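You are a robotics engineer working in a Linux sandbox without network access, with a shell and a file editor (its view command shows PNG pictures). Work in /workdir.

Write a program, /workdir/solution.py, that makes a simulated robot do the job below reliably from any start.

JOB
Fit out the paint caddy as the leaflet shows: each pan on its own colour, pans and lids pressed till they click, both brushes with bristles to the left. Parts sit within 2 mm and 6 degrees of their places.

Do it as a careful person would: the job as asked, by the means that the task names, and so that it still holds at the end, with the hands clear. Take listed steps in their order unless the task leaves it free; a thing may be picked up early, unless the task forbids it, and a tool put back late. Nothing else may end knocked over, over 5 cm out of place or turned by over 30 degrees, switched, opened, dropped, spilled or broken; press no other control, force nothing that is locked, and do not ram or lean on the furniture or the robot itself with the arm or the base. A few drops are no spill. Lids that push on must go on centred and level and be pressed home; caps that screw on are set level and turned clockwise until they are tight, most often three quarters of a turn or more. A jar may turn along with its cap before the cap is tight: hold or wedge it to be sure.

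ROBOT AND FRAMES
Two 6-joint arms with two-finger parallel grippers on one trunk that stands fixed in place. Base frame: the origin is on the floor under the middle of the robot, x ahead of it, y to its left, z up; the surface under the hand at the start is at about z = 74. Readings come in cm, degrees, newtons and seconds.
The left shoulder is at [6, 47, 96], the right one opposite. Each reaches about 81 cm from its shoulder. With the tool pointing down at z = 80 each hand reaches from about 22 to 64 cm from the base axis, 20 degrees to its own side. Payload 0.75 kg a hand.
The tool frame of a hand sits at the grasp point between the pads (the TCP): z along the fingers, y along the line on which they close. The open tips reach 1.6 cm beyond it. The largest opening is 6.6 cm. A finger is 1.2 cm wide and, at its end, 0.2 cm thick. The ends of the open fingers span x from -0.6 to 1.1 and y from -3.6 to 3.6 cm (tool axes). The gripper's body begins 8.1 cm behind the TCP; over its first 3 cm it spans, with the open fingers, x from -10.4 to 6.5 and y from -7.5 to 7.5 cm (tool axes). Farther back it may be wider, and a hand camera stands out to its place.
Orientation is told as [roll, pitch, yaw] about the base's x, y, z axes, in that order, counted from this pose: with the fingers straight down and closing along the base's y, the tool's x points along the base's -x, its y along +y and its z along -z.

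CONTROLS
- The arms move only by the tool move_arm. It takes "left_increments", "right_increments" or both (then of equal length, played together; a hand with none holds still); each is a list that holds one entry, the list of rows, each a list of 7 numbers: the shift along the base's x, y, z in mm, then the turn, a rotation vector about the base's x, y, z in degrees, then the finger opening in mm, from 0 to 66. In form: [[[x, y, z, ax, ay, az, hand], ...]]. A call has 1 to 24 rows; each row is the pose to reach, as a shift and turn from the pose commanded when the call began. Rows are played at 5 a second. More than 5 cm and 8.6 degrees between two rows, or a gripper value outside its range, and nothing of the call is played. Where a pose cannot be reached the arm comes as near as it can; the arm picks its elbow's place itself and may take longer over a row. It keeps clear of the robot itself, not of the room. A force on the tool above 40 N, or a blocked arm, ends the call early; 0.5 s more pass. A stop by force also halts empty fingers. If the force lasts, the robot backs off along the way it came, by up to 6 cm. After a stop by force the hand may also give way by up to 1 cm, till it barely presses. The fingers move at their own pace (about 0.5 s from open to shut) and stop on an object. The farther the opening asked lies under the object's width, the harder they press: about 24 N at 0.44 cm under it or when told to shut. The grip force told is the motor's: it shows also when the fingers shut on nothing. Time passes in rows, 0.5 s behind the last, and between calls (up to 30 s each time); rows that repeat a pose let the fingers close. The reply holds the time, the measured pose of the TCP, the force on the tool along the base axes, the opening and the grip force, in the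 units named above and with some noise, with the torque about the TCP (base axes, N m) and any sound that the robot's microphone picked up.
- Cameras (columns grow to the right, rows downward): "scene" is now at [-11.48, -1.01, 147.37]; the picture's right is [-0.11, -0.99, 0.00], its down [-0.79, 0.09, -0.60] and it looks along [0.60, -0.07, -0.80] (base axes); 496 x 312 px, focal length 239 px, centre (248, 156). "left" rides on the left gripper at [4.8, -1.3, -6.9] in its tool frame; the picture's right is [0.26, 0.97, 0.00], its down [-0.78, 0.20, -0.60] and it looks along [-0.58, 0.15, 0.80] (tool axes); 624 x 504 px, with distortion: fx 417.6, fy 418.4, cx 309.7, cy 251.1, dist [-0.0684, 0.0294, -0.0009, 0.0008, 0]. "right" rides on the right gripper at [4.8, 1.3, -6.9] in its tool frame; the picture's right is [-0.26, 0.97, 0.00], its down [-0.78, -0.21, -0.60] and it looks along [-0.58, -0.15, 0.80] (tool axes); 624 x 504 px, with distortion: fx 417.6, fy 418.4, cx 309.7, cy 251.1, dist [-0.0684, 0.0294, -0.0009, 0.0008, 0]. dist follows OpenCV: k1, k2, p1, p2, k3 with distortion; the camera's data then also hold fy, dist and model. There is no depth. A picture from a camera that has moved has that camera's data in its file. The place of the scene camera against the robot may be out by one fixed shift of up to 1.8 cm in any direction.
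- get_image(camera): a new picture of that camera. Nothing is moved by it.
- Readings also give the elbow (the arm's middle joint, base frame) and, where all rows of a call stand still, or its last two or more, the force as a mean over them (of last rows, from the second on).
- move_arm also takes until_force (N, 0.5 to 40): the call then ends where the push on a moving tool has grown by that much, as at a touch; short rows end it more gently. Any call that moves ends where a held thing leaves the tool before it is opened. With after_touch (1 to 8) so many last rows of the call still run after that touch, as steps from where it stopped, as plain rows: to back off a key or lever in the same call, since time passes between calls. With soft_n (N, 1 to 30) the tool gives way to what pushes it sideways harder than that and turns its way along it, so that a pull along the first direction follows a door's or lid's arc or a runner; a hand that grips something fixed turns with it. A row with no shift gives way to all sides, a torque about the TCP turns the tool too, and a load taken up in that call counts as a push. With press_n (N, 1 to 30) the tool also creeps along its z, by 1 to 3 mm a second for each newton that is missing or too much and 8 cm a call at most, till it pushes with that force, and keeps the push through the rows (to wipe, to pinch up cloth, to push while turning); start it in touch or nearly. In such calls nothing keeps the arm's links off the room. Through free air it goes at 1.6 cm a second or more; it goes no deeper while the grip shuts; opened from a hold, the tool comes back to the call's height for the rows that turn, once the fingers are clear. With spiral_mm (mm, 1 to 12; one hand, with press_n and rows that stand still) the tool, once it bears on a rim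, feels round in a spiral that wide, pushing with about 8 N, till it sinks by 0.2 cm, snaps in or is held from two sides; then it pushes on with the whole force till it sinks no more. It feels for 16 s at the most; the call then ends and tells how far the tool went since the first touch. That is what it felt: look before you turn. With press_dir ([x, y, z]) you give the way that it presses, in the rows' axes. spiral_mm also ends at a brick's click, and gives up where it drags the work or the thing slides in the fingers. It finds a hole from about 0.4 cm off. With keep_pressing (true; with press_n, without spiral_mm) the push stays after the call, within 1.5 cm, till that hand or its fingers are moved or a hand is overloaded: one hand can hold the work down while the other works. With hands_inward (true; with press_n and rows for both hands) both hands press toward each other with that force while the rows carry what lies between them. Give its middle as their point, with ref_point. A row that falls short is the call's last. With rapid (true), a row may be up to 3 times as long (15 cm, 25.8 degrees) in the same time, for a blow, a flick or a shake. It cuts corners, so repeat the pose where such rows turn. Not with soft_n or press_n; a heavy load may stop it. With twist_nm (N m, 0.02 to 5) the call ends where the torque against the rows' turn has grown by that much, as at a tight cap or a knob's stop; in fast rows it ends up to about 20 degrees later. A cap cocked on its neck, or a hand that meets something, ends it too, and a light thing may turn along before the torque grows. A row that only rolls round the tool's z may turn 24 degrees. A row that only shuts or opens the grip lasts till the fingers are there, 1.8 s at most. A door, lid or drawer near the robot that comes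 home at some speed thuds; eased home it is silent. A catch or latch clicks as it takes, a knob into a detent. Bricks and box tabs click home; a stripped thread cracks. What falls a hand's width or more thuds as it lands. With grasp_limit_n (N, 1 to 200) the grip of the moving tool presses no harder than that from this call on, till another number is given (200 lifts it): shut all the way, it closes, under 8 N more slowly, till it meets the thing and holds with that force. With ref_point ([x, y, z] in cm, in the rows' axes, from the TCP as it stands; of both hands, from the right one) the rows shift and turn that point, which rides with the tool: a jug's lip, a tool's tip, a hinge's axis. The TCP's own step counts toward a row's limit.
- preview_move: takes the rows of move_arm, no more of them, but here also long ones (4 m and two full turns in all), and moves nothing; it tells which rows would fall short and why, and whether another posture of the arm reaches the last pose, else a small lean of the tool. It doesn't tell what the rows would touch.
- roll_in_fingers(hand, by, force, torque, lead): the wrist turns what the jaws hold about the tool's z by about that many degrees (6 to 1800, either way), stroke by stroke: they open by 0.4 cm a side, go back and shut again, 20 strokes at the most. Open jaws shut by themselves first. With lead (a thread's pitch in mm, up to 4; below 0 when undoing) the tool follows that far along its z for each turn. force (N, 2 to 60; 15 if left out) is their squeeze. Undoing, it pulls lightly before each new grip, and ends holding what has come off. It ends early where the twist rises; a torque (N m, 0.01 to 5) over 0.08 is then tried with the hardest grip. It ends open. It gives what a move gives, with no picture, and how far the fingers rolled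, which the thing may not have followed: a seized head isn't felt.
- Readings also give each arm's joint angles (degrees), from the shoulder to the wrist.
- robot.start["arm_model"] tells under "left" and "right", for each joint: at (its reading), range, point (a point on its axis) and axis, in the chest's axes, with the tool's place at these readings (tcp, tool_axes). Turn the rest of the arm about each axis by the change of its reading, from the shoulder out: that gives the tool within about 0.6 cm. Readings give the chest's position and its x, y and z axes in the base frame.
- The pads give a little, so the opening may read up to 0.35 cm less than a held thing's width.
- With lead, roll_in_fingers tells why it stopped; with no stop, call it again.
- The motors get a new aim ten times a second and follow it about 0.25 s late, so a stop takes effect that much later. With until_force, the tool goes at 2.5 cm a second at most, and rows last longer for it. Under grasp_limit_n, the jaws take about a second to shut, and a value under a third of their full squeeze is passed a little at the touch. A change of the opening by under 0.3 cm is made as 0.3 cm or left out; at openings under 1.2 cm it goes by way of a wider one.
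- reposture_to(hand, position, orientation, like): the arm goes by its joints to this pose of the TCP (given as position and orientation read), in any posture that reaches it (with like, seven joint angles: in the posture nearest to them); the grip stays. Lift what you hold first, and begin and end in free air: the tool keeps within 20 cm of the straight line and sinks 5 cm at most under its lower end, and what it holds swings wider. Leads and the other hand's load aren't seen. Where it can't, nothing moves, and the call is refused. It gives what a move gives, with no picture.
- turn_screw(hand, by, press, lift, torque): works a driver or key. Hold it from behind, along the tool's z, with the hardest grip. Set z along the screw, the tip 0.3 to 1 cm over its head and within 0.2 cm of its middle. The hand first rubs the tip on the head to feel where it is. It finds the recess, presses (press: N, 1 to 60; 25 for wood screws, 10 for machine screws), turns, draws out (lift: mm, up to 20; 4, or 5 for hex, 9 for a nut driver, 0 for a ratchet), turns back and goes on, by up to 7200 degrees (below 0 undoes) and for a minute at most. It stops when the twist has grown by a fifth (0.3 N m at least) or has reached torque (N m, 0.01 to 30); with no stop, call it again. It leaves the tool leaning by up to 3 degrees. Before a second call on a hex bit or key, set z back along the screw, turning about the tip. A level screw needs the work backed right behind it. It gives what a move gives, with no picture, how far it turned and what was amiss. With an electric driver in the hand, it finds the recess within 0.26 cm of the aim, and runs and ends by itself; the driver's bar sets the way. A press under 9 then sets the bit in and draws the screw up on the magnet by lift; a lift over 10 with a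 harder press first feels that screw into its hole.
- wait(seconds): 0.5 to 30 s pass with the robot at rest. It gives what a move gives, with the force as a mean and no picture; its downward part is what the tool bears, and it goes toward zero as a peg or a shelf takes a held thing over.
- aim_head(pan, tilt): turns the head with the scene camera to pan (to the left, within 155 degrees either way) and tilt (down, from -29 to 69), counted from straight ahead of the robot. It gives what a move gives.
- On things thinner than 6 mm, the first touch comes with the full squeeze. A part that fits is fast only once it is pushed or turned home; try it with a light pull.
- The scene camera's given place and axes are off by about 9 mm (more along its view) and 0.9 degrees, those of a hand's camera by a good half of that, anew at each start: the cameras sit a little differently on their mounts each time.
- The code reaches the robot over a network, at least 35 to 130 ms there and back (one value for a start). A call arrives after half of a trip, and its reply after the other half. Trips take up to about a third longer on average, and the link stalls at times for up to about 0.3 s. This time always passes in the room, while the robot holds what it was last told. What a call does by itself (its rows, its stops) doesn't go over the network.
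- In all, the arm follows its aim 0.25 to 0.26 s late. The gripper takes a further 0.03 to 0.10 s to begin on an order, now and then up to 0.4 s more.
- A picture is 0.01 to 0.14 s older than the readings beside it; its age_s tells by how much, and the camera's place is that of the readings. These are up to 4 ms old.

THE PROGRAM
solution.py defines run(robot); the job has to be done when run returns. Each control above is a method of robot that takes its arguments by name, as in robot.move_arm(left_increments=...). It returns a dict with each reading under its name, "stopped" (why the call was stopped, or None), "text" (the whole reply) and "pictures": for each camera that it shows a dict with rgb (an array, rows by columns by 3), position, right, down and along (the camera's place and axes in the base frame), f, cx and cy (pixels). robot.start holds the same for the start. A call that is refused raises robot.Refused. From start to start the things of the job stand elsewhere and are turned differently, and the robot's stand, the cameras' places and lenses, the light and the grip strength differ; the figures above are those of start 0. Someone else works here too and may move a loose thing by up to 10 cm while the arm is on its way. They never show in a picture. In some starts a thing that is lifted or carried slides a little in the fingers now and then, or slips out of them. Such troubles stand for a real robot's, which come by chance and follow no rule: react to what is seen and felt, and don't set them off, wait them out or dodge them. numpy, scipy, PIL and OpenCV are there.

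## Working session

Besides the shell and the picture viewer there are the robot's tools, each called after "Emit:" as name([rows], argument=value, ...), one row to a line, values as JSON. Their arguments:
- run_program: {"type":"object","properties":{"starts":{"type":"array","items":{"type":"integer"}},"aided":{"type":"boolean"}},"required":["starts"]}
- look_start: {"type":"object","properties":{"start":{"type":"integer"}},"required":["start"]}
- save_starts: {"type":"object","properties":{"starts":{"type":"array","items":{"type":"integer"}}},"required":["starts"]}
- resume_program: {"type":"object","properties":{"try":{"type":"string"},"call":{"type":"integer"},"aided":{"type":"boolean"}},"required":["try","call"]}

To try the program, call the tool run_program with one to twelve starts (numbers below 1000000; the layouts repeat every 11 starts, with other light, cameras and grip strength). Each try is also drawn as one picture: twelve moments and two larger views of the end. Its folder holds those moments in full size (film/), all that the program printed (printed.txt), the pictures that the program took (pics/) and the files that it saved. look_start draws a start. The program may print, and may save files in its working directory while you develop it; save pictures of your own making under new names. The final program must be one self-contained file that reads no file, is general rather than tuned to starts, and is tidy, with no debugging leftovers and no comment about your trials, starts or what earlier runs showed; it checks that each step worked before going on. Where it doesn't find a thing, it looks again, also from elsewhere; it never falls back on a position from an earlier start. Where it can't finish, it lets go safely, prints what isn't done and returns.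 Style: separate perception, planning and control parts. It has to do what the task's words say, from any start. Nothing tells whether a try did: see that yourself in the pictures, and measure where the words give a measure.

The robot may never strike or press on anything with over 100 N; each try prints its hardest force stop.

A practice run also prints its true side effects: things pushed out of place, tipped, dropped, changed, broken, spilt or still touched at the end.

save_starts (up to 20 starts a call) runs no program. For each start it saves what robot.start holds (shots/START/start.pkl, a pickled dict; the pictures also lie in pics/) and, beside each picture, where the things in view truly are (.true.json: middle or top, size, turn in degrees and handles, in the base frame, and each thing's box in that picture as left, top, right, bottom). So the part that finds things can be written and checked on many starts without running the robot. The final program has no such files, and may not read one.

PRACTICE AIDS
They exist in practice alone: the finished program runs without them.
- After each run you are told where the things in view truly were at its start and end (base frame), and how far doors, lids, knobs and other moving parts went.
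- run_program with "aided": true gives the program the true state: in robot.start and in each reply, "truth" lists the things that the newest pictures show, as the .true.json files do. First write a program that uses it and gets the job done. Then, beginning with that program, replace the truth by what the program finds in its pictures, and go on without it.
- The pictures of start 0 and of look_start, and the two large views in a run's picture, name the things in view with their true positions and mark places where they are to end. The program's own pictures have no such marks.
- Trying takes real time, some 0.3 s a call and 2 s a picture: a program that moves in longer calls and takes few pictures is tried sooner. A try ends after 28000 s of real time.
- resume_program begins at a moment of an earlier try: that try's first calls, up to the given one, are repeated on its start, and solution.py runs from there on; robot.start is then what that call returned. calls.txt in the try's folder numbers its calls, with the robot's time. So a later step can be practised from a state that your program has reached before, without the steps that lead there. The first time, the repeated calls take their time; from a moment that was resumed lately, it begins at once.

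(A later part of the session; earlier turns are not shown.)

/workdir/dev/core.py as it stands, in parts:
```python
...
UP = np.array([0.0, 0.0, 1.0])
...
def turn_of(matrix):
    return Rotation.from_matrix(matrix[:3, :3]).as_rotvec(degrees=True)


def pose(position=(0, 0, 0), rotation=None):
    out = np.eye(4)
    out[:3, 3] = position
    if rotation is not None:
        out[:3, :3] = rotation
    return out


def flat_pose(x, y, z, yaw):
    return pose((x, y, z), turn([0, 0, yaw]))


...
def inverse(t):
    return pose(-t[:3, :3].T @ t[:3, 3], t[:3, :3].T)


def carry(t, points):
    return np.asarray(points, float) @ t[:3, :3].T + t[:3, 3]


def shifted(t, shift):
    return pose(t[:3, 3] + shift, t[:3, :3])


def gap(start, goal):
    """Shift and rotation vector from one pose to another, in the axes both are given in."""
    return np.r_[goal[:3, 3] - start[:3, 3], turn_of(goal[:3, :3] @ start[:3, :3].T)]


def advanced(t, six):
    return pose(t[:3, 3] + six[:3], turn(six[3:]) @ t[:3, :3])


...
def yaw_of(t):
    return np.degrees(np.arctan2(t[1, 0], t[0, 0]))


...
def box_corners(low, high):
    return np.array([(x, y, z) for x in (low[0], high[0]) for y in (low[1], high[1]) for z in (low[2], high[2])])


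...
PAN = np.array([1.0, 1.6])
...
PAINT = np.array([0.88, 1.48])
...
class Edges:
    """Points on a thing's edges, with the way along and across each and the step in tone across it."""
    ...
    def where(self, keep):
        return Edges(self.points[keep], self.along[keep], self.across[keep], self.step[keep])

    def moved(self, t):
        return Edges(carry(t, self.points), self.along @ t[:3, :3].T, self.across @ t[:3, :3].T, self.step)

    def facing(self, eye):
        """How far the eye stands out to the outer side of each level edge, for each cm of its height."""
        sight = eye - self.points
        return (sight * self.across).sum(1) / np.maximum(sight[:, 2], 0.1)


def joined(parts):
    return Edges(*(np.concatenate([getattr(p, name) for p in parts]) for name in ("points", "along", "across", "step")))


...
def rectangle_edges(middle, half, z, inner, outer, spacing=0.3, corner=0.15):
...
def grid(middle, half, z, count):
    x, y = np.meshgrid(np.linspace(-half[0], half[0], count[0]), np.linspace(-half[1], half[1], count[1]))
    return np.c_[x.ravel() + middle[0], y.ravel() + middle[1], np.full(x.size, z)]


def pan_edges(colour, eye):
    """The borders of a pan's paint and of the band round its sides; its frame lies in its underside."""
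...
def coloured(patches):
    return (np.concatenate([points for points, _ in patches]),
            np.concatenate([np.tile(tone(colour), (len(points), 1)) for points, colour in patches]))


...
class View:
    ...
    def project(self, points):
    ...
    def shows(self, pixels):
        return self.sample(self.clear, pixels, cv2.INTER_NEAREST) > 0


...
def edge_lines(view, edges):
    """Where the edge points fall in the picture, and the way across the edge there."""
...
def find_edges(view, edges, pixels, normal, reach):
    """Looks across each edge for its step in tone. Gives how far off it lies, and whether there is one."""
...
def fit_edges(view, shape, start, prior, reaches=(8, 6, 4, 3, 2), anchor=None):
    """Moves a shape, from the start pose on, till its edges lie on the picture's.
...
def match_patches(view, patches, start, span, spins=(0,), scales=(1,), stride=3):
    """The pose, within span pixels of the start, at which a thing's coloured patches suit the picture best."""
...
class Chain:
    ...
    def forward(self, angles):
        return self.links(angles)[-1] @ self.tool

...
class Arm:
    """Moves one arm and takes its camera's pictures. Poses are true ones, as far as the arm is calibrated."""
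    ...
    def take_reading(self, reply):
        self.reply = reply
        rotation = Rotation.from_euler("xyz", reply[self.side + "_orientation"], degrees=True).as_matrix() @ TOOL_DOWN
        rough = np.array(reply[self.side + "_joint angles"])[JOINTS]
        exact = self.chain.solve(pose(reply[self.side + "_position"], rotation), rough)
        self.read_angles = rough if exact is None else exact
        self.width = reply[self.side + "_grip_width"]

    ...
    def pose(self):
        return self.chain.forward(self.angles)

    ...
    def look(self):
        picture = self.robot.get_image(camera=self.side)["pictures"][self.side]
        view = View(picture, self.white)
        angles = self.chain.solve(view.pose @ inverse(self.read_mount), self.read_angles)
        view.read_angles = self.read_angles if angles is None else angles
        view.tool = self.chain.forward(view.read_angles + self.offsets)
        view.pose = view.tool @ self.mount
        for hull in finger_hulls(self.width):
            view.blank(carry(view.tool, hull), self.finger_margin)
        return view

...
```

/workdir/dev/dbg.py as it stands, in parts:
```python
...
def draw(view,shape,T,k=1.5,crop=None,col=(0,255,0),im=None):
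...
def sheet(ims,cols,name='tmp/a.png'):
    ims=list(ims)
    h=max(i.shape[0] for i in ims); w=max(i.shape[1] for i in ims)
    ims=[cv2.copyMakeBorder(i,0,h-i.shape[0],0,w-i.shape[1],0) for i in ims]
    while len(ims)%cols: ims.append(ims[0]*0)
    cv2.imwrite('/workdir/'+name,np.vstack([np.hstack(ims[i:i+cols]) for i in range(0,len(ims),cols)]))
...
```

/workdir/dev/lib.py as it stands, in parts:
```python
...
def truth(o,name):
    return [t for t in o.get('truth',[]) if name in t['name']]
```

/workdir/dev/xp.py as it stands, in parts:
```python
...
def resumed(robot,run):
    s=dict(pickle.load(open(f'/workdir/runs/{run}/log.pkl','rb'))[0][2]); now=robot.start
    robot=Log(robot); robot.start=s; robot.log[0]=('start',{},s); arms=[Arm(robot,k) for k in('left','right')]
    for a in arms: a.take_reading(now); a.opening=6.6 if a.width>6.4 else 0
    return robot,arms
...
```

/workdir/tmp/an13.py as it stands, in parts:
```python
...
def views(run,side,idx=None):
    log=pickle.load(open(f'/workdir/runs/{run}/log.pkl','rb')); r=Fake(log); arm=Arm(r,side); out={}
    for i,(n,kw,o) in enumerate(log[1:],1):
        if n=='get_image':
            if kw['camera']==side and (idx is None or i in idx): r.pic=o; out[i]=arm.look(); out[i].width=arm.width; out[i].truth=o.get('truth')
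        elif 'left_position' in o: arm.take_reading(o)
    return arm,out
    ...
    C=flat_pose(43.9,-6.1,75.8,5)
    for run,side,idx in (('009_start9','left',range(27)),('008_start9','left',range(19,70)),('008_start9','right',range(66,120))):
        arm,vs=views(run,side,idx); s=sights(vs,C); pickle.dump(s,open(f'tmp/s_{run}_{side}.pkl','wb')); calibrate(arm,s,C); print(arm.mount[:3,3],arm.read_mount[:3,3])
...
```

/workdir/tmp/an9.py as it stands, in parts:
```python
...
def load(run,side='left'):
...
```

View /workdir/tmp/a.png

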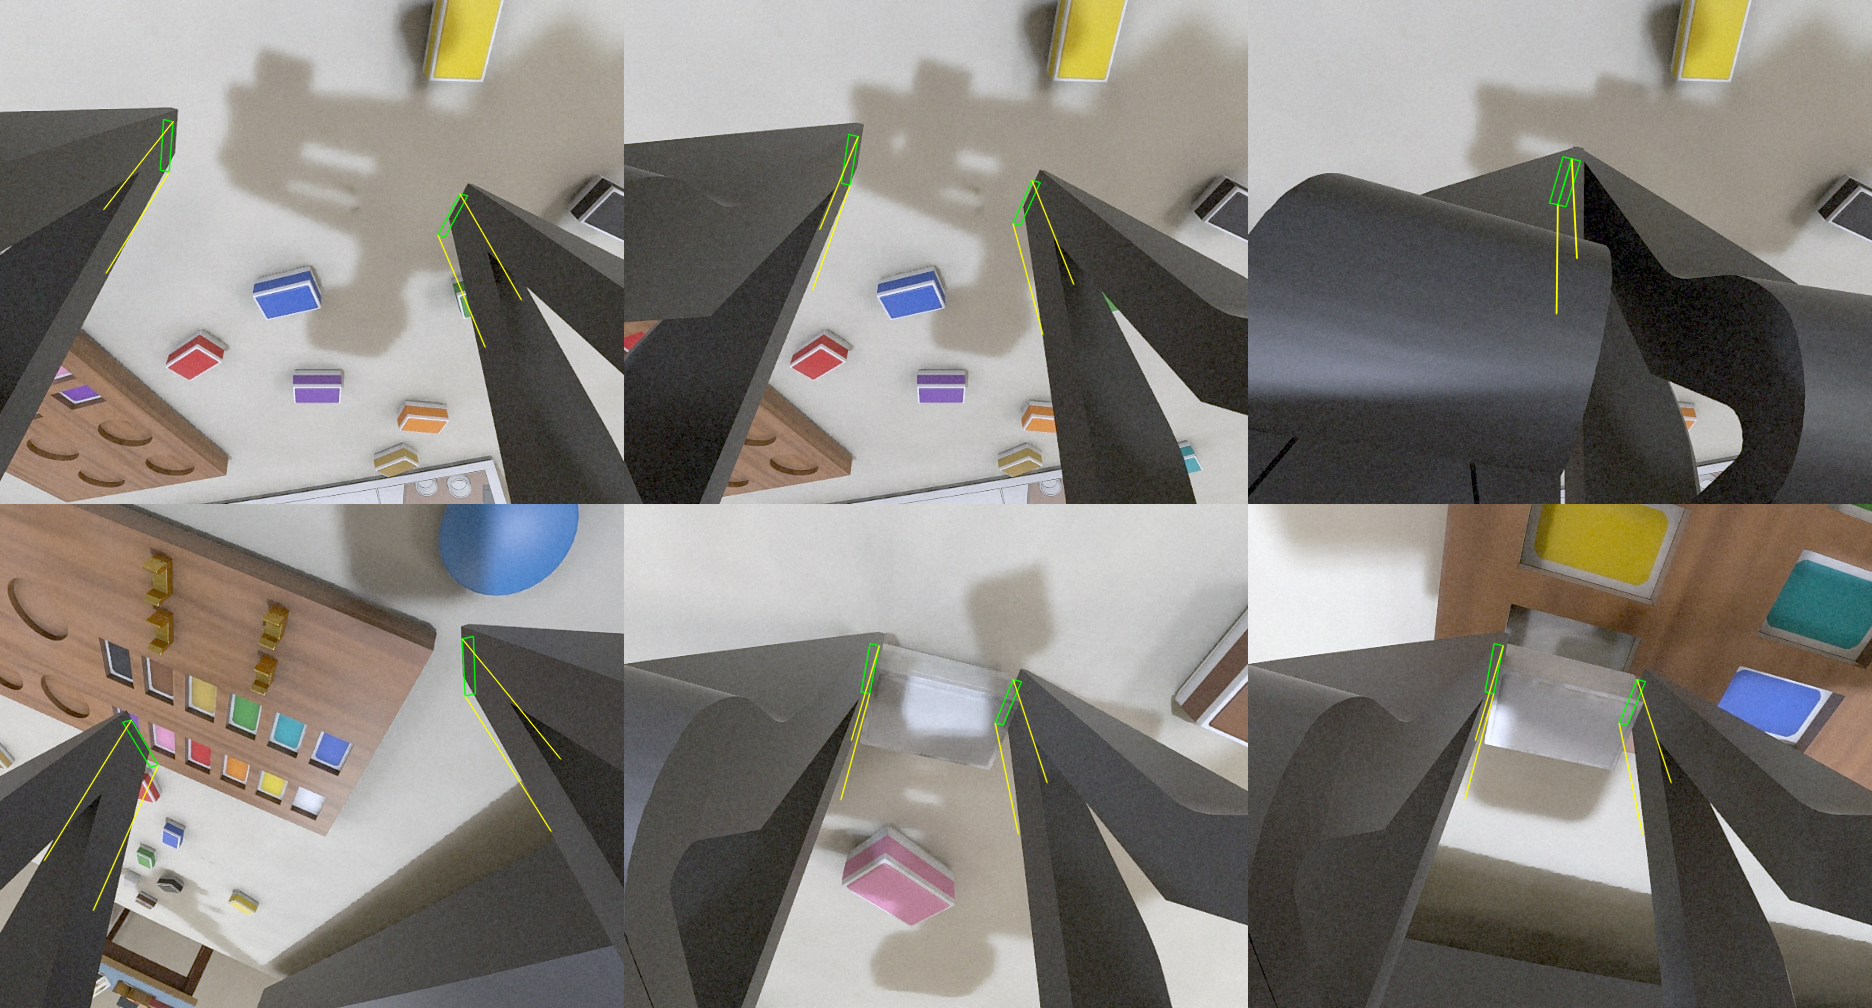

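```bash
cd /workdir; cat > tmp/an15.py <<'E'
import sys; sys.path.insert(0,'/workdir/tmp')
from an13 import *
arm,vs=views('009_start9','left',range(28,66)); off,M=pickle.load(open(f'tmp/c_008_start9_left.pkl','rb'))
ims=[]
for i,v in vs.items():
    v.tool=arm.chain.forward(v.read_angles+off); v.pose=v.tool@M
    ts=[t for t in v.truth if 'pan' in t['name']]; t=min(ts,key=lambda t:np.linalg.norm(np.array(t['centre'])-v.tool[:3,3]))
    p=v.project([t['centre']])[0]; im=np.clip(255*(v.rgb/230)**.8,0,255).astype(np.uint8)[:,:,::-1]
    k=2.2; A=np.array([[k,0,235-p[0]*k],[0,k,170-p[1]*k]]); im=cv2.warpAffine(im,A,(470,340),flags=cv2.INTER_CUBIC)
    T=flat_pose(*t['centre'][:2],74,t['yaw'])
    for c in box_corners((-1,-1.6,0),(1,1.6,1.5)):
        u=A@np.r_[v.project([carry(T,c)])[0],1]; cv2.circle(im,tuple(u.round().astype(int)),2,(0,255,0),-1)
    cv2.putText(im,f"{i} {t['name']}",(2,14),0,.5,(0,0,255)); ims.append(im)
sheet(ims[:16],4)
E
python3 tmp/an15.py
```

```text
(no output)
```

View /workdir/tmp/a.png

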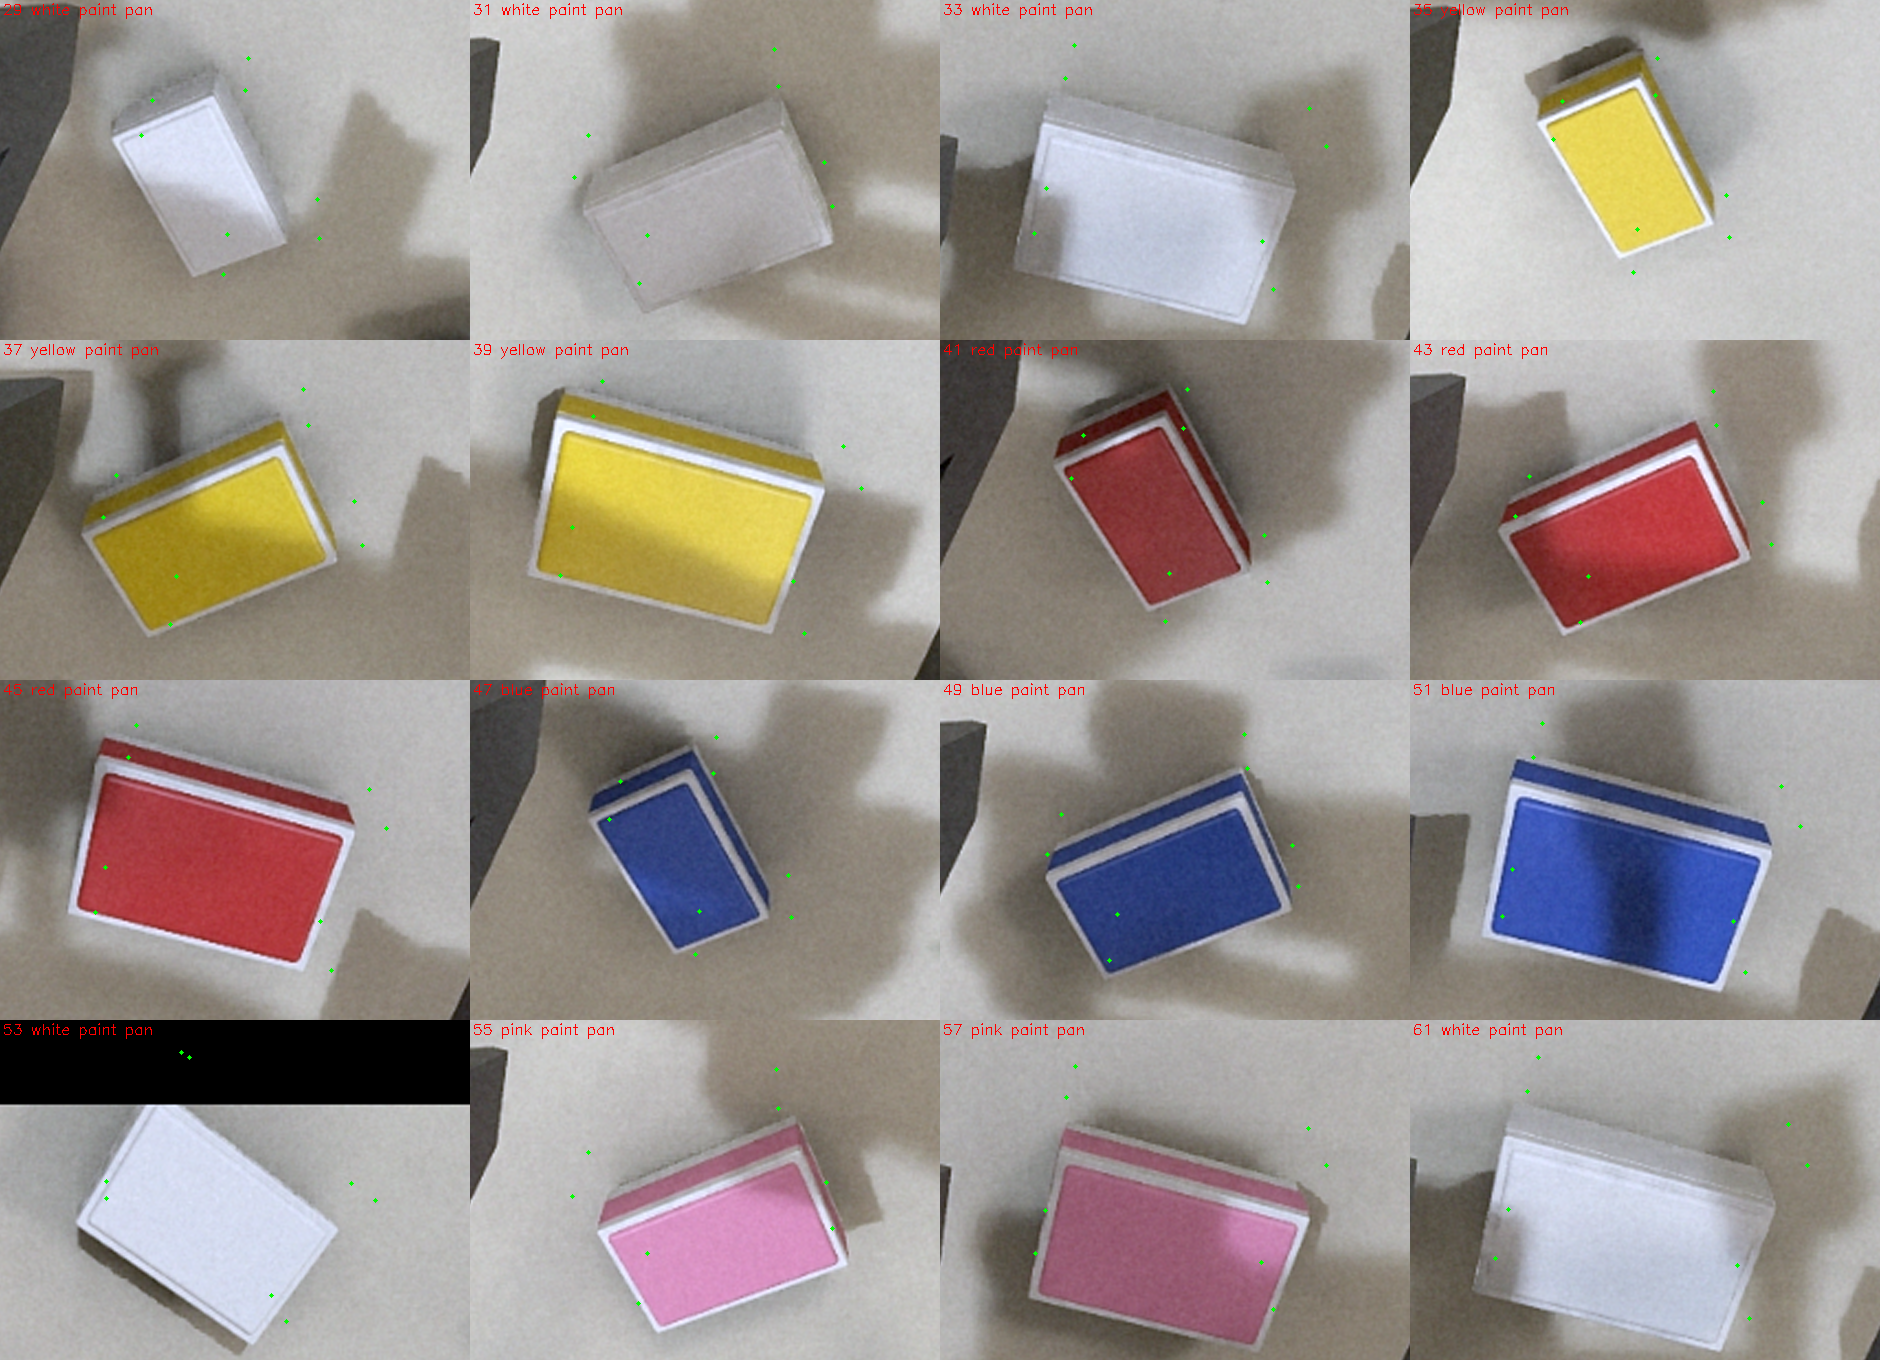

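```bash
cd /workdir; cat > dev/shapecal.py <<'E'
from xp import *
from dbg import draw, sheet
import core
class Fake:
    def __init__(s,log): s.start=log[0][2]; s.pic=None
    def get_image(s,camera): return s.pic
def views(run,side,idx=None,cal=None):
    log=pickle.load(open(f'/workdir/runs/{run}/log.pkl','rb')); r=Fake(log); arm=Arm(r,side); out={}
    if cal is not None: arm.offsets,arm.mount=cal[:2]
    for i,(n,kw,o) in enumerate(log[1:],1):
        if n=='get_image':
            if kw['camera']==side and (idx is None or i in idx): r.pic=o; out[i]=arm.look(); out[i].width=arm.width; out[i].truth=o.get('truth')
        elif 'left_position' in o: arm.take_reading(o)
    return arm,out
def shapecal(make,params,items,prior,reaches=(6,4,3,2,2),pprior=.3):
    """make(p,eye,tag)->Edges with constant count for a fixed eye; items=[(view,pose,tag)]"""
    keys=list(params); p0=np.array([params[k] for k in keys],float); p=p0.copy(); Ts=[T for _,T,_ in items]
    for reach in reaches:
        data=[]
        for (v,_,tag),T in zip(items,Ts):
            eye=carry(inverse(T),v.eye); e=make(dict(zip(keys,p)),eye,tag); px,n=edge_lines(v,e.moved(T)); off,ok=find_edges(v,e,px,n,reach); ok&=v.shows(px)
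            dP=[]
            for k in range(len(p)):
                pp=p.copy(); pp[k]+=1e-5; e2=make(dict(zip(keys,pp)),eye,tag); dP.append((e2.points-e.points)[ok]/1e-5 if len(e2.points)==len(e.points) else e.points[ok]*0)
            data.append((e.points[ok],np.array(dP),(px+off[:,None]*n)[ok],n[ok]))
        def res(x):
            r=[]
            for i,((v,T0,tag),T,(P,dP,tg,n)) in enumerate(zip(items,Ts,data)):
                TT=advanced(T,x[len(p)+6*i:len(p)+6*i+6]); r.append(((v.project(carry(TT,P+np.tensordot(x[:len(p)],dP,1)))-tg)*n).sum(1)); r.append(gap(T0,TT)/prior)
            return np.r_[np.concatenate(r),(p+x[:len(p)]-p0)/pprior]
        r=least_squares(res,np.zeros(len(p)+6*len(Ts)),loss='cauchy',f_scale=max(.5,reach/4)); x=r.x
        p=p+x[:len(p)]; Ts=[advanced(T,x[len(p)+6*i:len(p)+6*i+6]) for i,T in enumerate(Ts)]
        print(reach,{k:round(float(a),3) for k,a in zip(keys,p)},'med',np.median(np.abs(r.fun)).round(2))
    return dict(zip(keys,p)),Ts
def crop(v,shape,T,k=2.2,size=(470,340),at=None):
    im=draw(v,shape,T,k); p=(v.project([T[:3,3] if at is None else carry(T,at)])[0]+.5)*k
    return cv2.warpAffine(im,np.array([[1,0,round(size[0]/2-p[0])],[0,1,round(size[1]/2-p[1])]],float),size)
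E
cat > tmp/an16.py <<'E'
import sys; sys.path.insert(0,'/workdir/dev')
from shapecal import *
arm,vs=views('009_start9','left',range(28,66),pickle.load(open(f'tmp/c_008_start9_left.pkl','rb')))
items=[]
def make(p,eye,c):
    parts=[rectangle_edges((0,0),np.array([p['px'],p['py']]),p['pz'],c,'rim',.2,.2)]
    top=rectangle_edges((0,0),np.array([1.0,1.6]),1.5,'rim','table',.2); parts.append(top.where(top.facing(eye)<0))
    for z,way,other in ((p['b0'],-1,'floor'),(p['b1'],1,'rim')):
        ring=rectangle_edges((0,0),np.array([1.0,1.6])+p['out'],z,c,other,.2); ring=ring.where(ring.facing(eye)>.25)
        parts.append(Edges(ring.points,ring.along,ring.across*0+way*UP,ring.step))
    return joined(parts)
for i,v in vs.items():
    t=min([t for t in v.truth if 'pan' in t['name']],key=lambda t:np.linalg.norm(np.array(t['centre'])-v.tool[:3,3])); c=t['name'].split()[0]
    if c=='white': continue
    T=flat_pose(*t['centre'][:2],74,t['yaw'])
    T,sc=match_patches(v,coloured([(grid((0,0),PAINT*.9,1.52,(5,8)),c),(rectangle_edges((0,0),PAN+.2,0.7,c,c).points,'table')]),T,40)
    T=shifted(T,(T[:3,3]-v.eye)*(74-T[2,3])/(T[2,3]-v.eye[2]))
    f=fit_edges(v,lambda e:pan_edges(c,e),T,[1,1,.3,1,1,5],(14,10,6,4,3)); items.append((v,flat_pose(*f.pose[:2,3],74,yaw_of(f.pose)),c))
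p,Ts=shapecal(make,dict(px=.88,py=1.48,pz=1.53,b0=.4,b1=1.3,out=0),items,[1,1,.3,.3,.3,5],pprior=.1)
for (v,_,c),T in zip(items,Ts):
    t=truth({'truth':v.truth},c)[0]; print(c,T[:3,3],turn_of(T),t['centre'],t['yaw'])
sheet([crop(v,lambda e:make(p,e,c),T,at=(0,0,1)) for (v,_,c),T in zip(items,Ts)],4)
E
python3 tmp/an16.py
```

```text
6 {'px': 0.897, 'py': 1.501, 'pz': 1.494, 'b0': 0.558, 'b1': 1.354, 'out': 0.011} med 0.13
4 {'px': 0.898, 'py': 1.501, 'pz': 1.493, 'b0': 0.547, 'b1': 1.336, 'out': 0.008} med 0.13
3 {'px': 0.898, 'py': 1.501, 'pz': 1.493, 'b0': 0.536, 'b1': 1.311, 'out': 0.004} med 0.11
2 {'px': 0.898, 'py': 1.501, 'pz': 1.493, 'b0': 0.534, 'b1': 1.298, 'out': 0.003} med 0.1
2 {'px': 0.898, 'py': 1.501, 'pz': 1.493, 'b0': 0.536, 'b1': 1.299, 'out': 0.004} med 0.1
yellow [29.73 27.27 73.97] [  -0.     -0.   -109.52] [29.8, 27.1, 74.8] -109.0
yellow [30.25 27.05 73.99] [  -0.04   -0.07 -109.36] [29.8, 27.1, 74.8] -109.0
yellow [30.22 27.07 74.03] [  -0.06   -0.03 -109.3 ] [29.8, 27.1, 74.8] -109.0
red [43.8   9.54 74.  ] [-0.   -0.01 22.64] [43.7, 9.3, 74.8] 23.0
red [43.97  9.   73.96] [-0.01  0.02 22.68] [43.7, 9.3, 74.8] 23.0
red [43.95  9.03 73.99] [ 0.01 -0.03 22.68] [43.7, 9.3, 74.8] 23.0
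blue [40.58 17.13 74.  ] [-0.    0.   -0.46] [40.2, 16.8, 74.8] 0.0
blue [40.55 16.56 74.  ] [-0.   -0.03 -0.35] [40.2, 16.8, 74.8] 0.0
blue [40.57 16.6  73.99] [-0.   -0.03 -0.36] [40.2, 16.8, 74.8] 0.0
pink [53.14 39.8  73.99] [ -0.02  -0.02 -37.66] [52.6, 40.2, 74.8] -37.0
pink [53.15 39.83 74.01] [ -0.01  -0.01 -37.78] [52.6, 40.2, 74.8] -37.0
```

View /workdir/tmp/a.png

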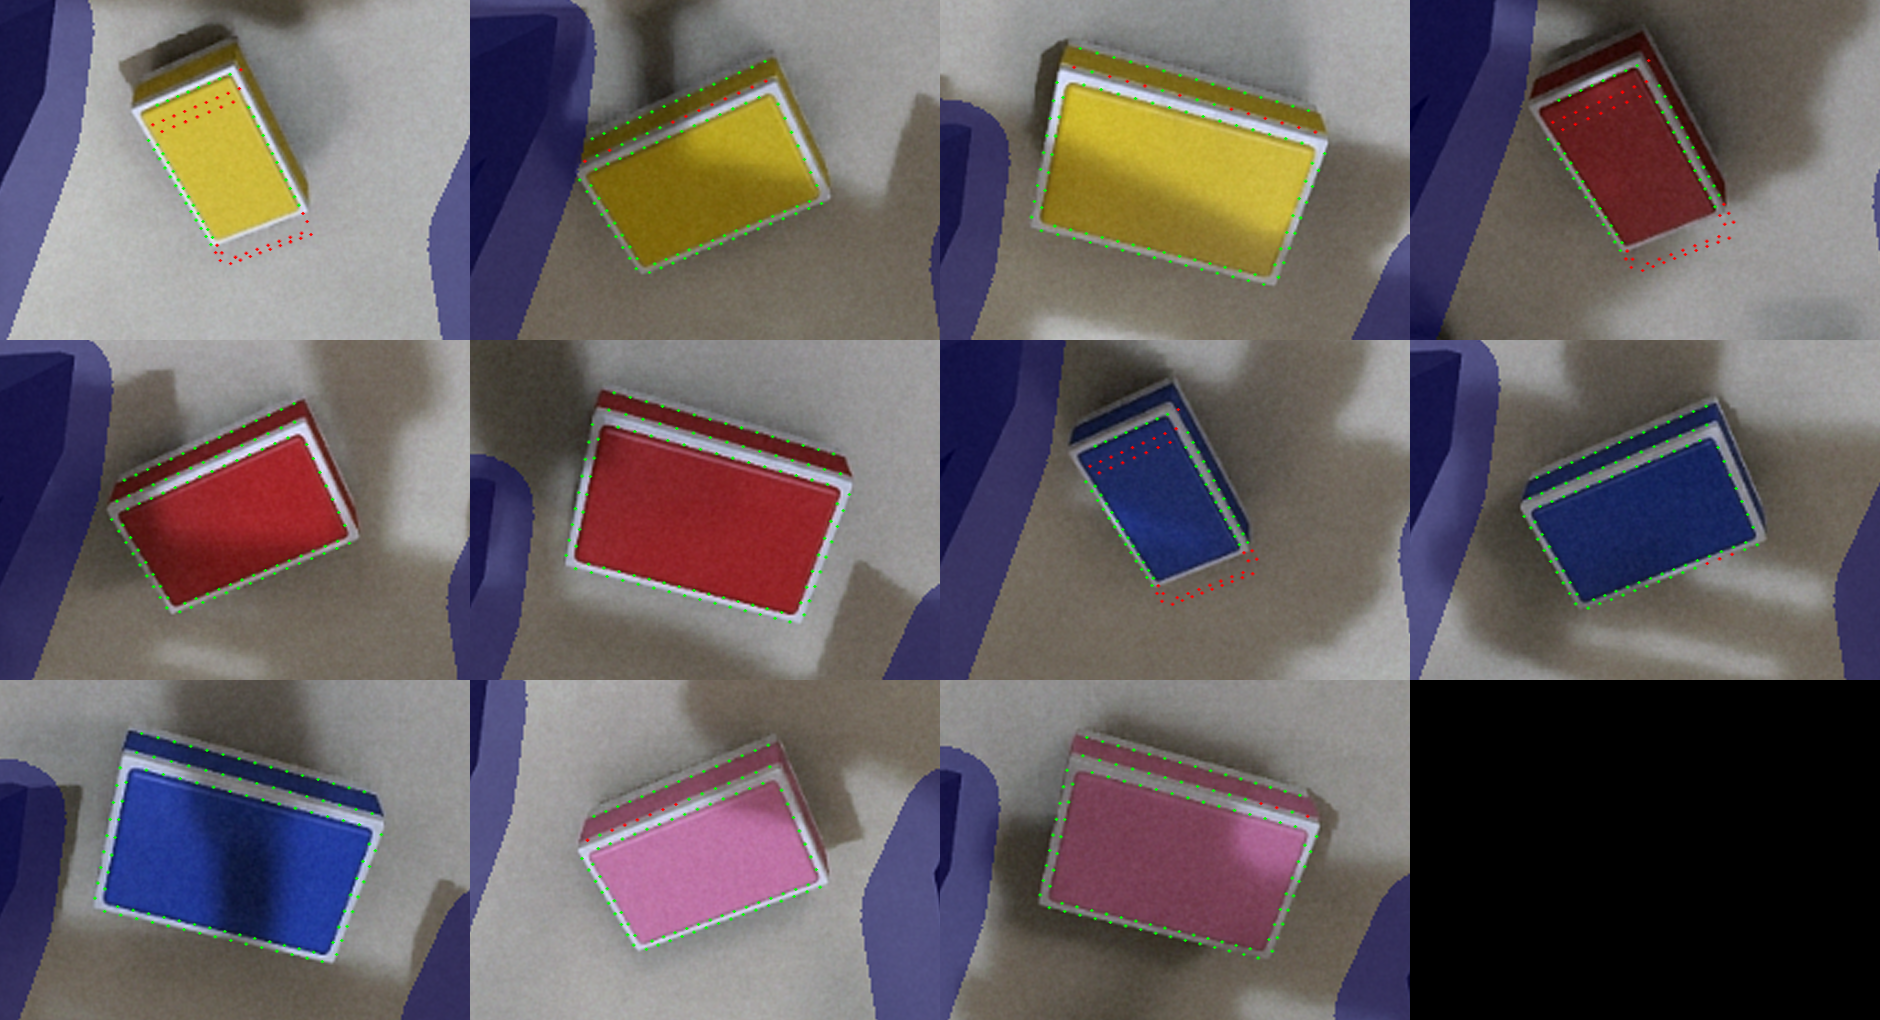

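```bash
cd /workdir; python3 - <<'E'
import pickle,json,numpy as np,cv2
ims=[]
for s in range(31):
    o=pickle.load(open(f'shots/{s}/start.pkl','rb')); t=json.load(open(f'shots/{s}/pics/000_scene.true.json'))['things']
    c=[x for x in t if 'caddy' in x['name']]
    if s<14: print(s,o['chest position'],o['head pan, tilt'],o['left_position'],o['right_position'],c[0]['foot_top_z'] if c else None,round(o['pictures']['left']['f']),round(o['pictures']['scene']['f']),o['pictures']['scene']['position'])
    if s<12: ims.append(o['pictures']['scene']['rgb'][:,:,::-1])
cv2.imwrite('tmp/a.png',np.vstack([np.hstack(ims[i:i+4]) for i in (0,4,8)]))
E
```

```text
0 [-0.01, -0.0, 96.0] [-6.2, 53.0] [26.63, 11.32, 106.51] [33.58, -10.67, 100.52] [74.0, 77.1] 418 239 [-11.48  -1.01 147.37]
1 [-0.0, -0.01, 96.0] [-10.2, 53.7] [38.12, 16.89, 98.12] [32.7, -13.33, 100.97] [74.0, 77.1] 418 243 [-11.68  -1.63 147.24]
2 [-0.01, -0.01, 96.01] [-1.6, 60.4] [36.93, 19.34, 99.62] [27.92, -7.14, 104.86] [74.0, 77.1] 418 208 [-12.56  -0.23 146.23]
3 [0.0, -0.01, 96.0] [-3.0, 54.6] [41.0, 38.96, 99.93] [34.82, -5.25, 99.17] [74.0, 77.1] 418 192 [-11.68  -0.47 147.1 ]
4 [-0.01, 0.0, 96.0] [4.6, 47.3] [30.47, 17.98, 107.62] [28.23, -5.99, 106.58] [74.0, 77.1] 418 208 [-10.71   0.8  148.31]
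5 [0.02, -0.0, 96.0] [-9.2, 59.6] [38.34, 16.33, 98.18] [32.64, -13.46, 99.76] [74.0, 77.1] 418 217 [-12.53  -1.31 146.36]
6 [-0.01, -0.01, 96.0] [-1.0, 56.0] [36.35, 20.59, 103.32] [39.0, -14.53, 95.43] [74.0, 77.1] 418 252 [-11.87  -0.16 146.89]
7 [0.01, 0.0, 96.0] [0.5, 44.5] [26.58, 11.39, 107.64] [31.45, -16.05, 108.43] [74.0, 77.1] 418 246 [-1.0320e+01  8.0000e-02  1.4883e+02]
8 [0.01, -0.01, 96.01] [13.4, 53.6] [32.1, 14.78, 103.14] [28.18, -6.14, 95.29] [74.0, 77.1] 418 199 [-11.78   2.12 147.25]
9 [0.01, -0.0, 95.99] [-5.3, 58.5] [31.92, 15.14, 106.78] [26.82, -10.69, 106.61] [74.0, 77.1] 418 251 [-12.3   -0.78 146.5 ]
10 [-0.01, -0.0, 96.0] [-1.3, 50.1] [26.4, 11.74, 108.3] [33.51, -10.96, 101.94] [74.0, 77.1] 418 237 [-11.04  -0.21 147.83]
11 [-0.0, -0.02, 95.99] [6.0, 53.0] [32.73, 13.36, 104.91] [32.06, -14.83, 100.52] [74.0, 77.1] 418 254 [-11.49   0.96 147.36]
12 [0.0, -0.02, 96.0] [1.4, 39.6] [27.06, 10.16, 106.64] [26.44, -11.75, 107.14] [74.0, 77.1] 418 186 [ -9.81   0.26 149.73]
13 [0.0, 0.01, 96.01] [3.4, 48.2] [31.01, 16.91, 108.22] [34.27, -8.03, 101.45] [74.0, 77.1] 418 257 [-10.8    0.59 148.16]
```

View /workdir/tmp/a.png

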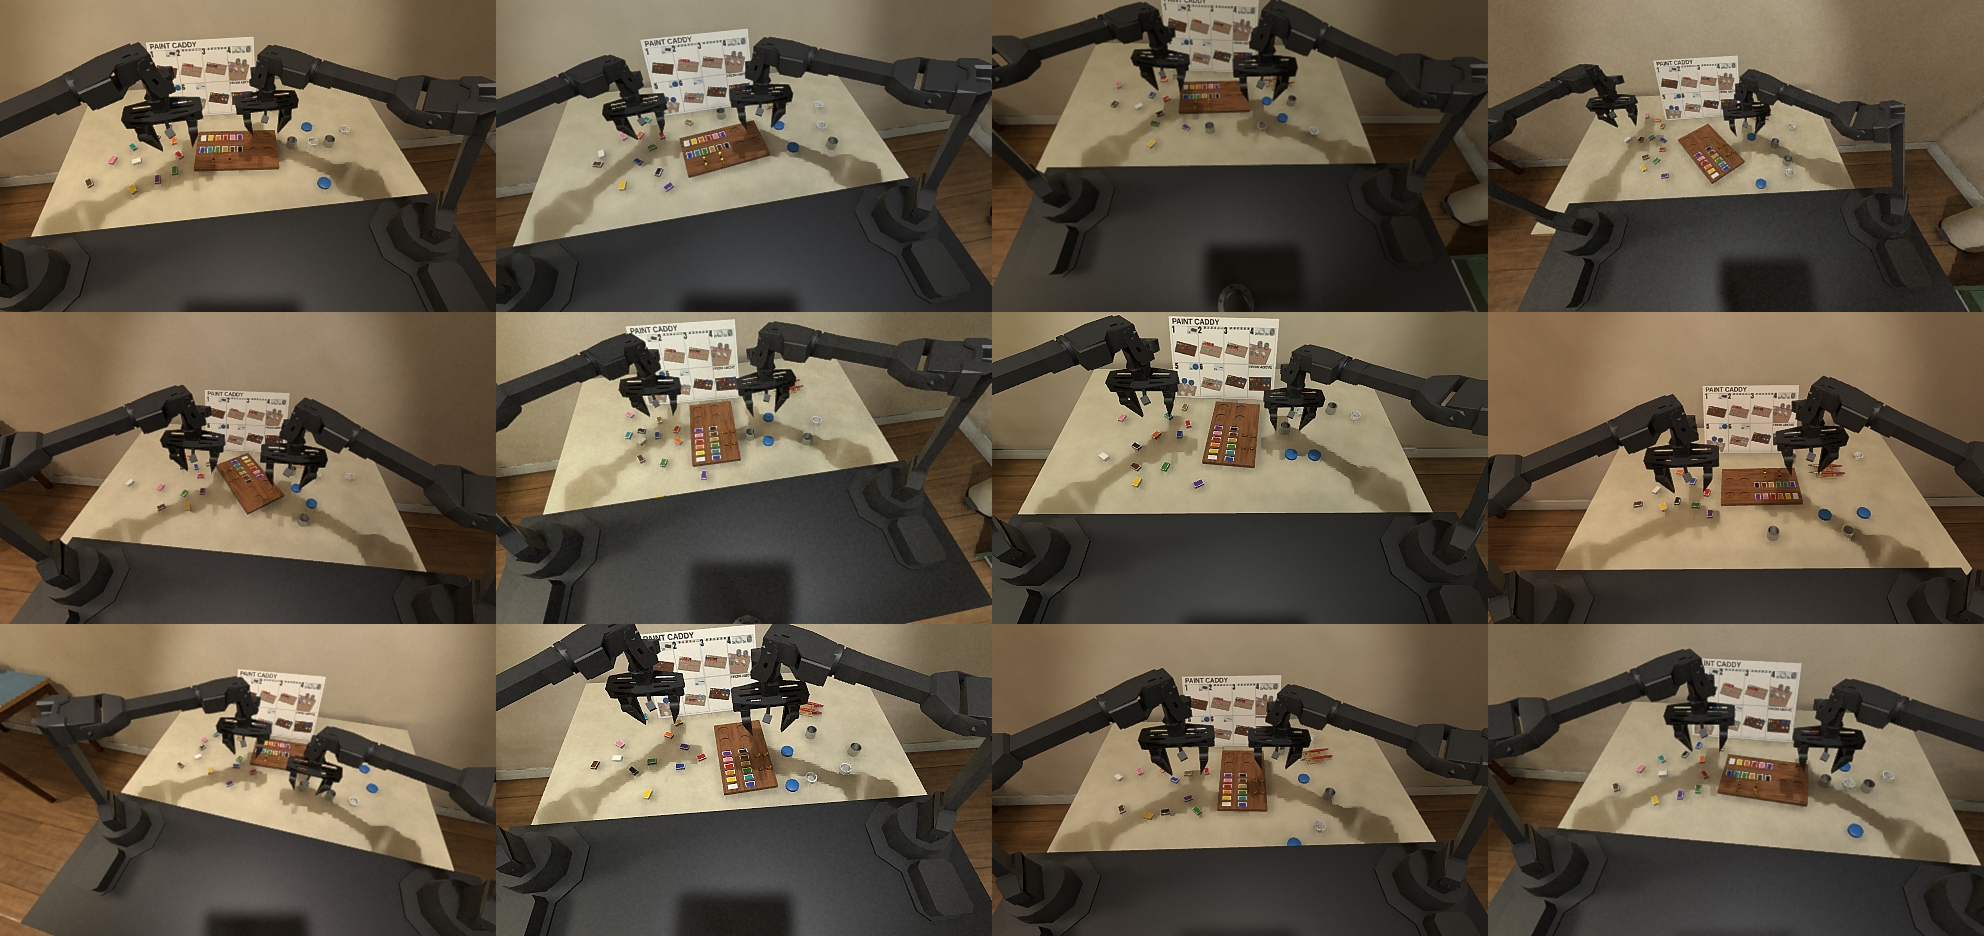

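```bash
cd /workdir; cat > tmp/an17.py <<'E'
import sys; sys.path.insert(0,'/workdir/dev')
from shapecal import *
arm,vs=views('008_start9','left',(11,13,15,17)); off,M=pickle.load(open(f'tmp/c_008_start9_left.pkl','rb'))
ims=[]
for i in (11,13,15):
    v=vs[i]; v.pose=M
    for s in (-1,1):
        p=v.project([(0,s*v.width/2,1.6)])[0].round(); k=5
        im=np.clip(255*(v.rgb/220)**.5,0,255).astype(np.uint8)[:,:,::-1]
        im=cv2.warpAffine(im,np.array([[k,0,300-p[0]*k],[0,k,250-p[1]*k]]),(600,500),flags=cv2.INTER_CUBIC)
        cv2.putText(im,f'{i} w{v.width} centre {p}',(2,20),0,.6,(0,0,255)); ims.append(im)
sheet([ims[i] for i in (0,2,4,1,3,5)],3)
cv2.imwrite('tmp/b.png',np.clip(255*(vs[15].rgb/220)**.5,0,255).astype(np.uint8)[:,:,::-1])
E
python3 tmp/an17.py
```

```text
(no output)
```

View /workdir/tmp/a.png

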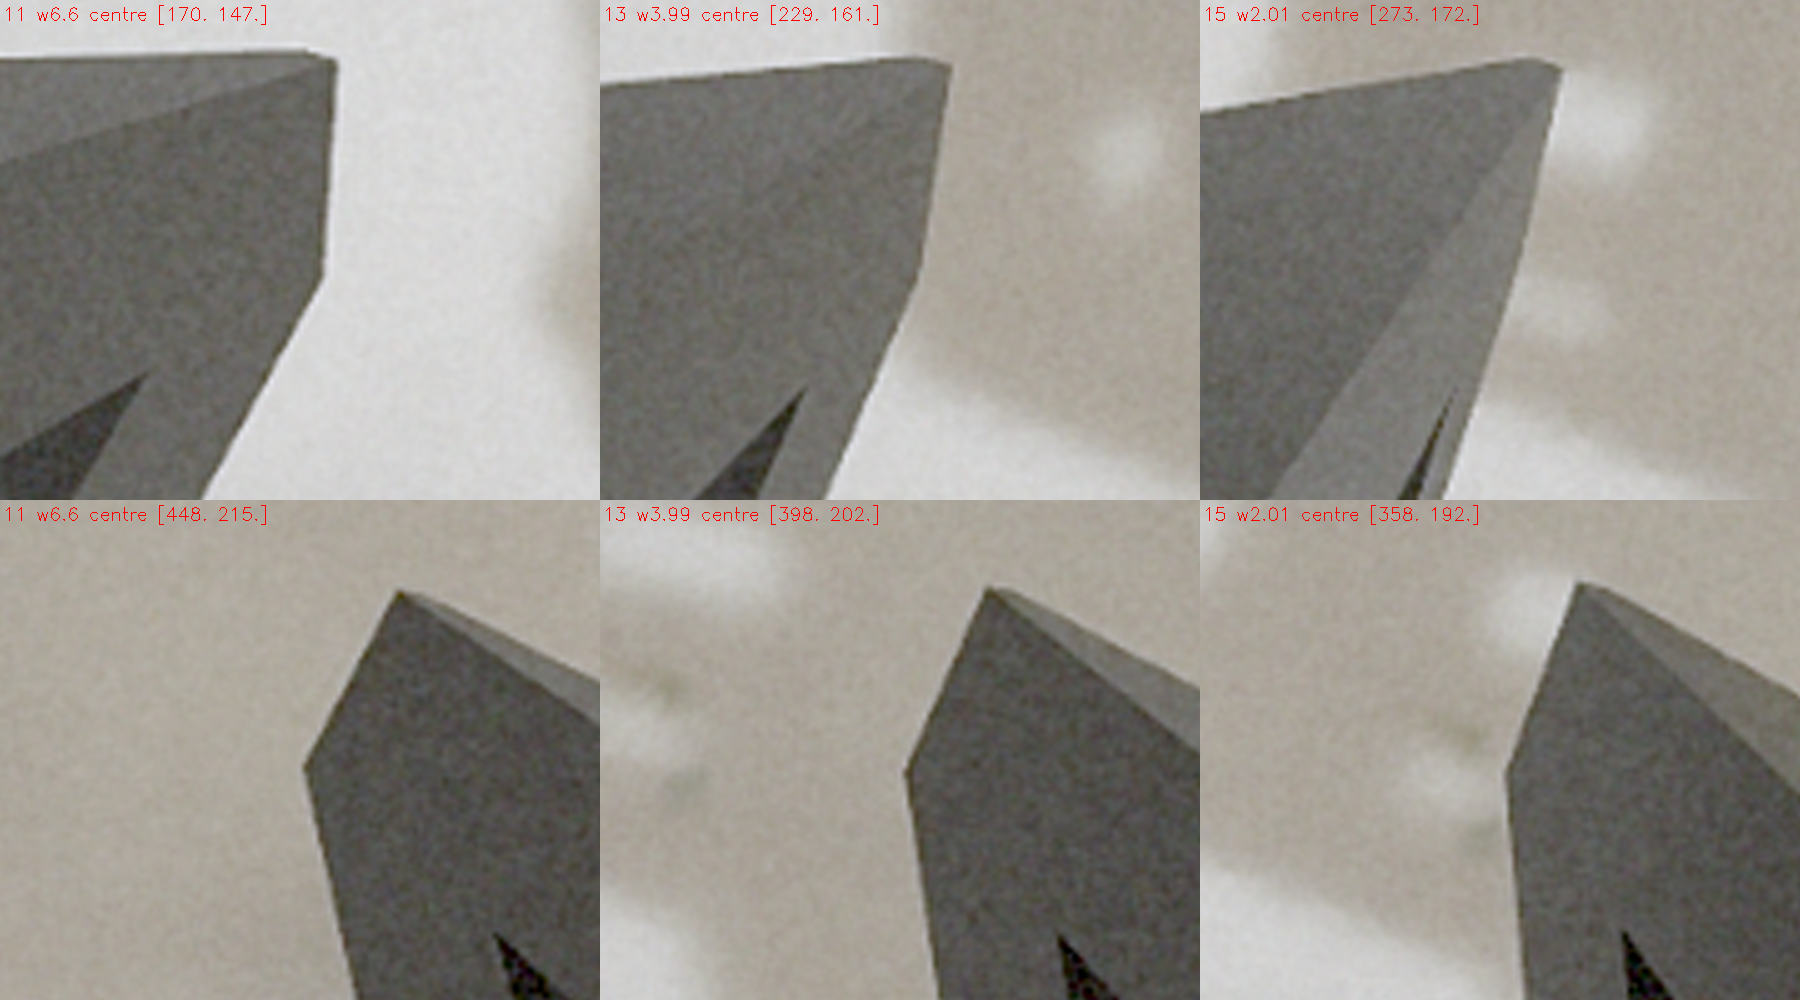

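View /workdir/tmp/b.png

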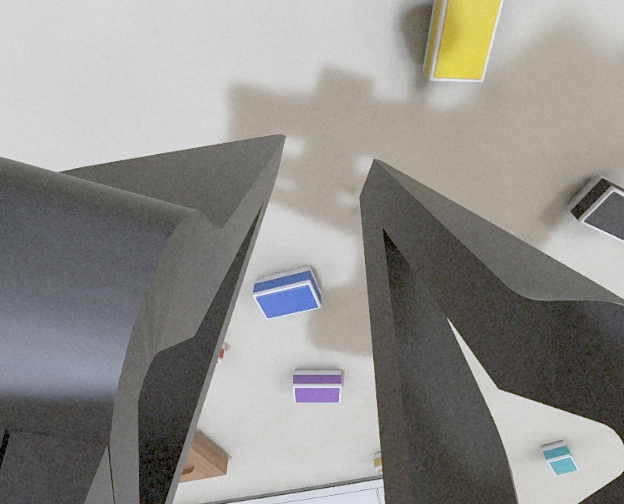

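```bash
cd /workdir; cat >> tmp/an17.py <<'E'
obs=[(11,-1,(170,147),(337,60),(322,280)),(13,-1,(229,161),(351,66),(317,280)),(15,-1,(273,172),(362,69),(317,280)),
(11,1,(448,215),(399,90),(304,267)),(13,1,(398,202),(388,87),(305,270)),(15,1,(358,192),(378,81),(306,272))]
for c in (3,4):
    def res(x): return np.ravel([vs[o[0]].project([(x[0],o[1]*(vs[o[0]].width/2+x[1])+x[3],x[2])])[0]-(np.array(o[2])+(np.array(o[c])-(300,250))/5) for o in obs])
    r=least_squares(res,[0,0,1.6,0]); print(r.x.round(3),r.fun.round(1))
E
python3 tmp/an17.py
```

```text
[ 0.9  -0.01  1.59  0.07] [-0.1 -0.2  0.3 -0.  -0.1 -0.1 -0.   0.2 -0.2 -0.1  0.1  0.2]
[-0.09 -0.02  1.57  0.08] [-0.1 -0.2  0.5 -0.4 -0.1 -1.   0.   0.5 -0.3  0.6 -0.1  0.5]
```

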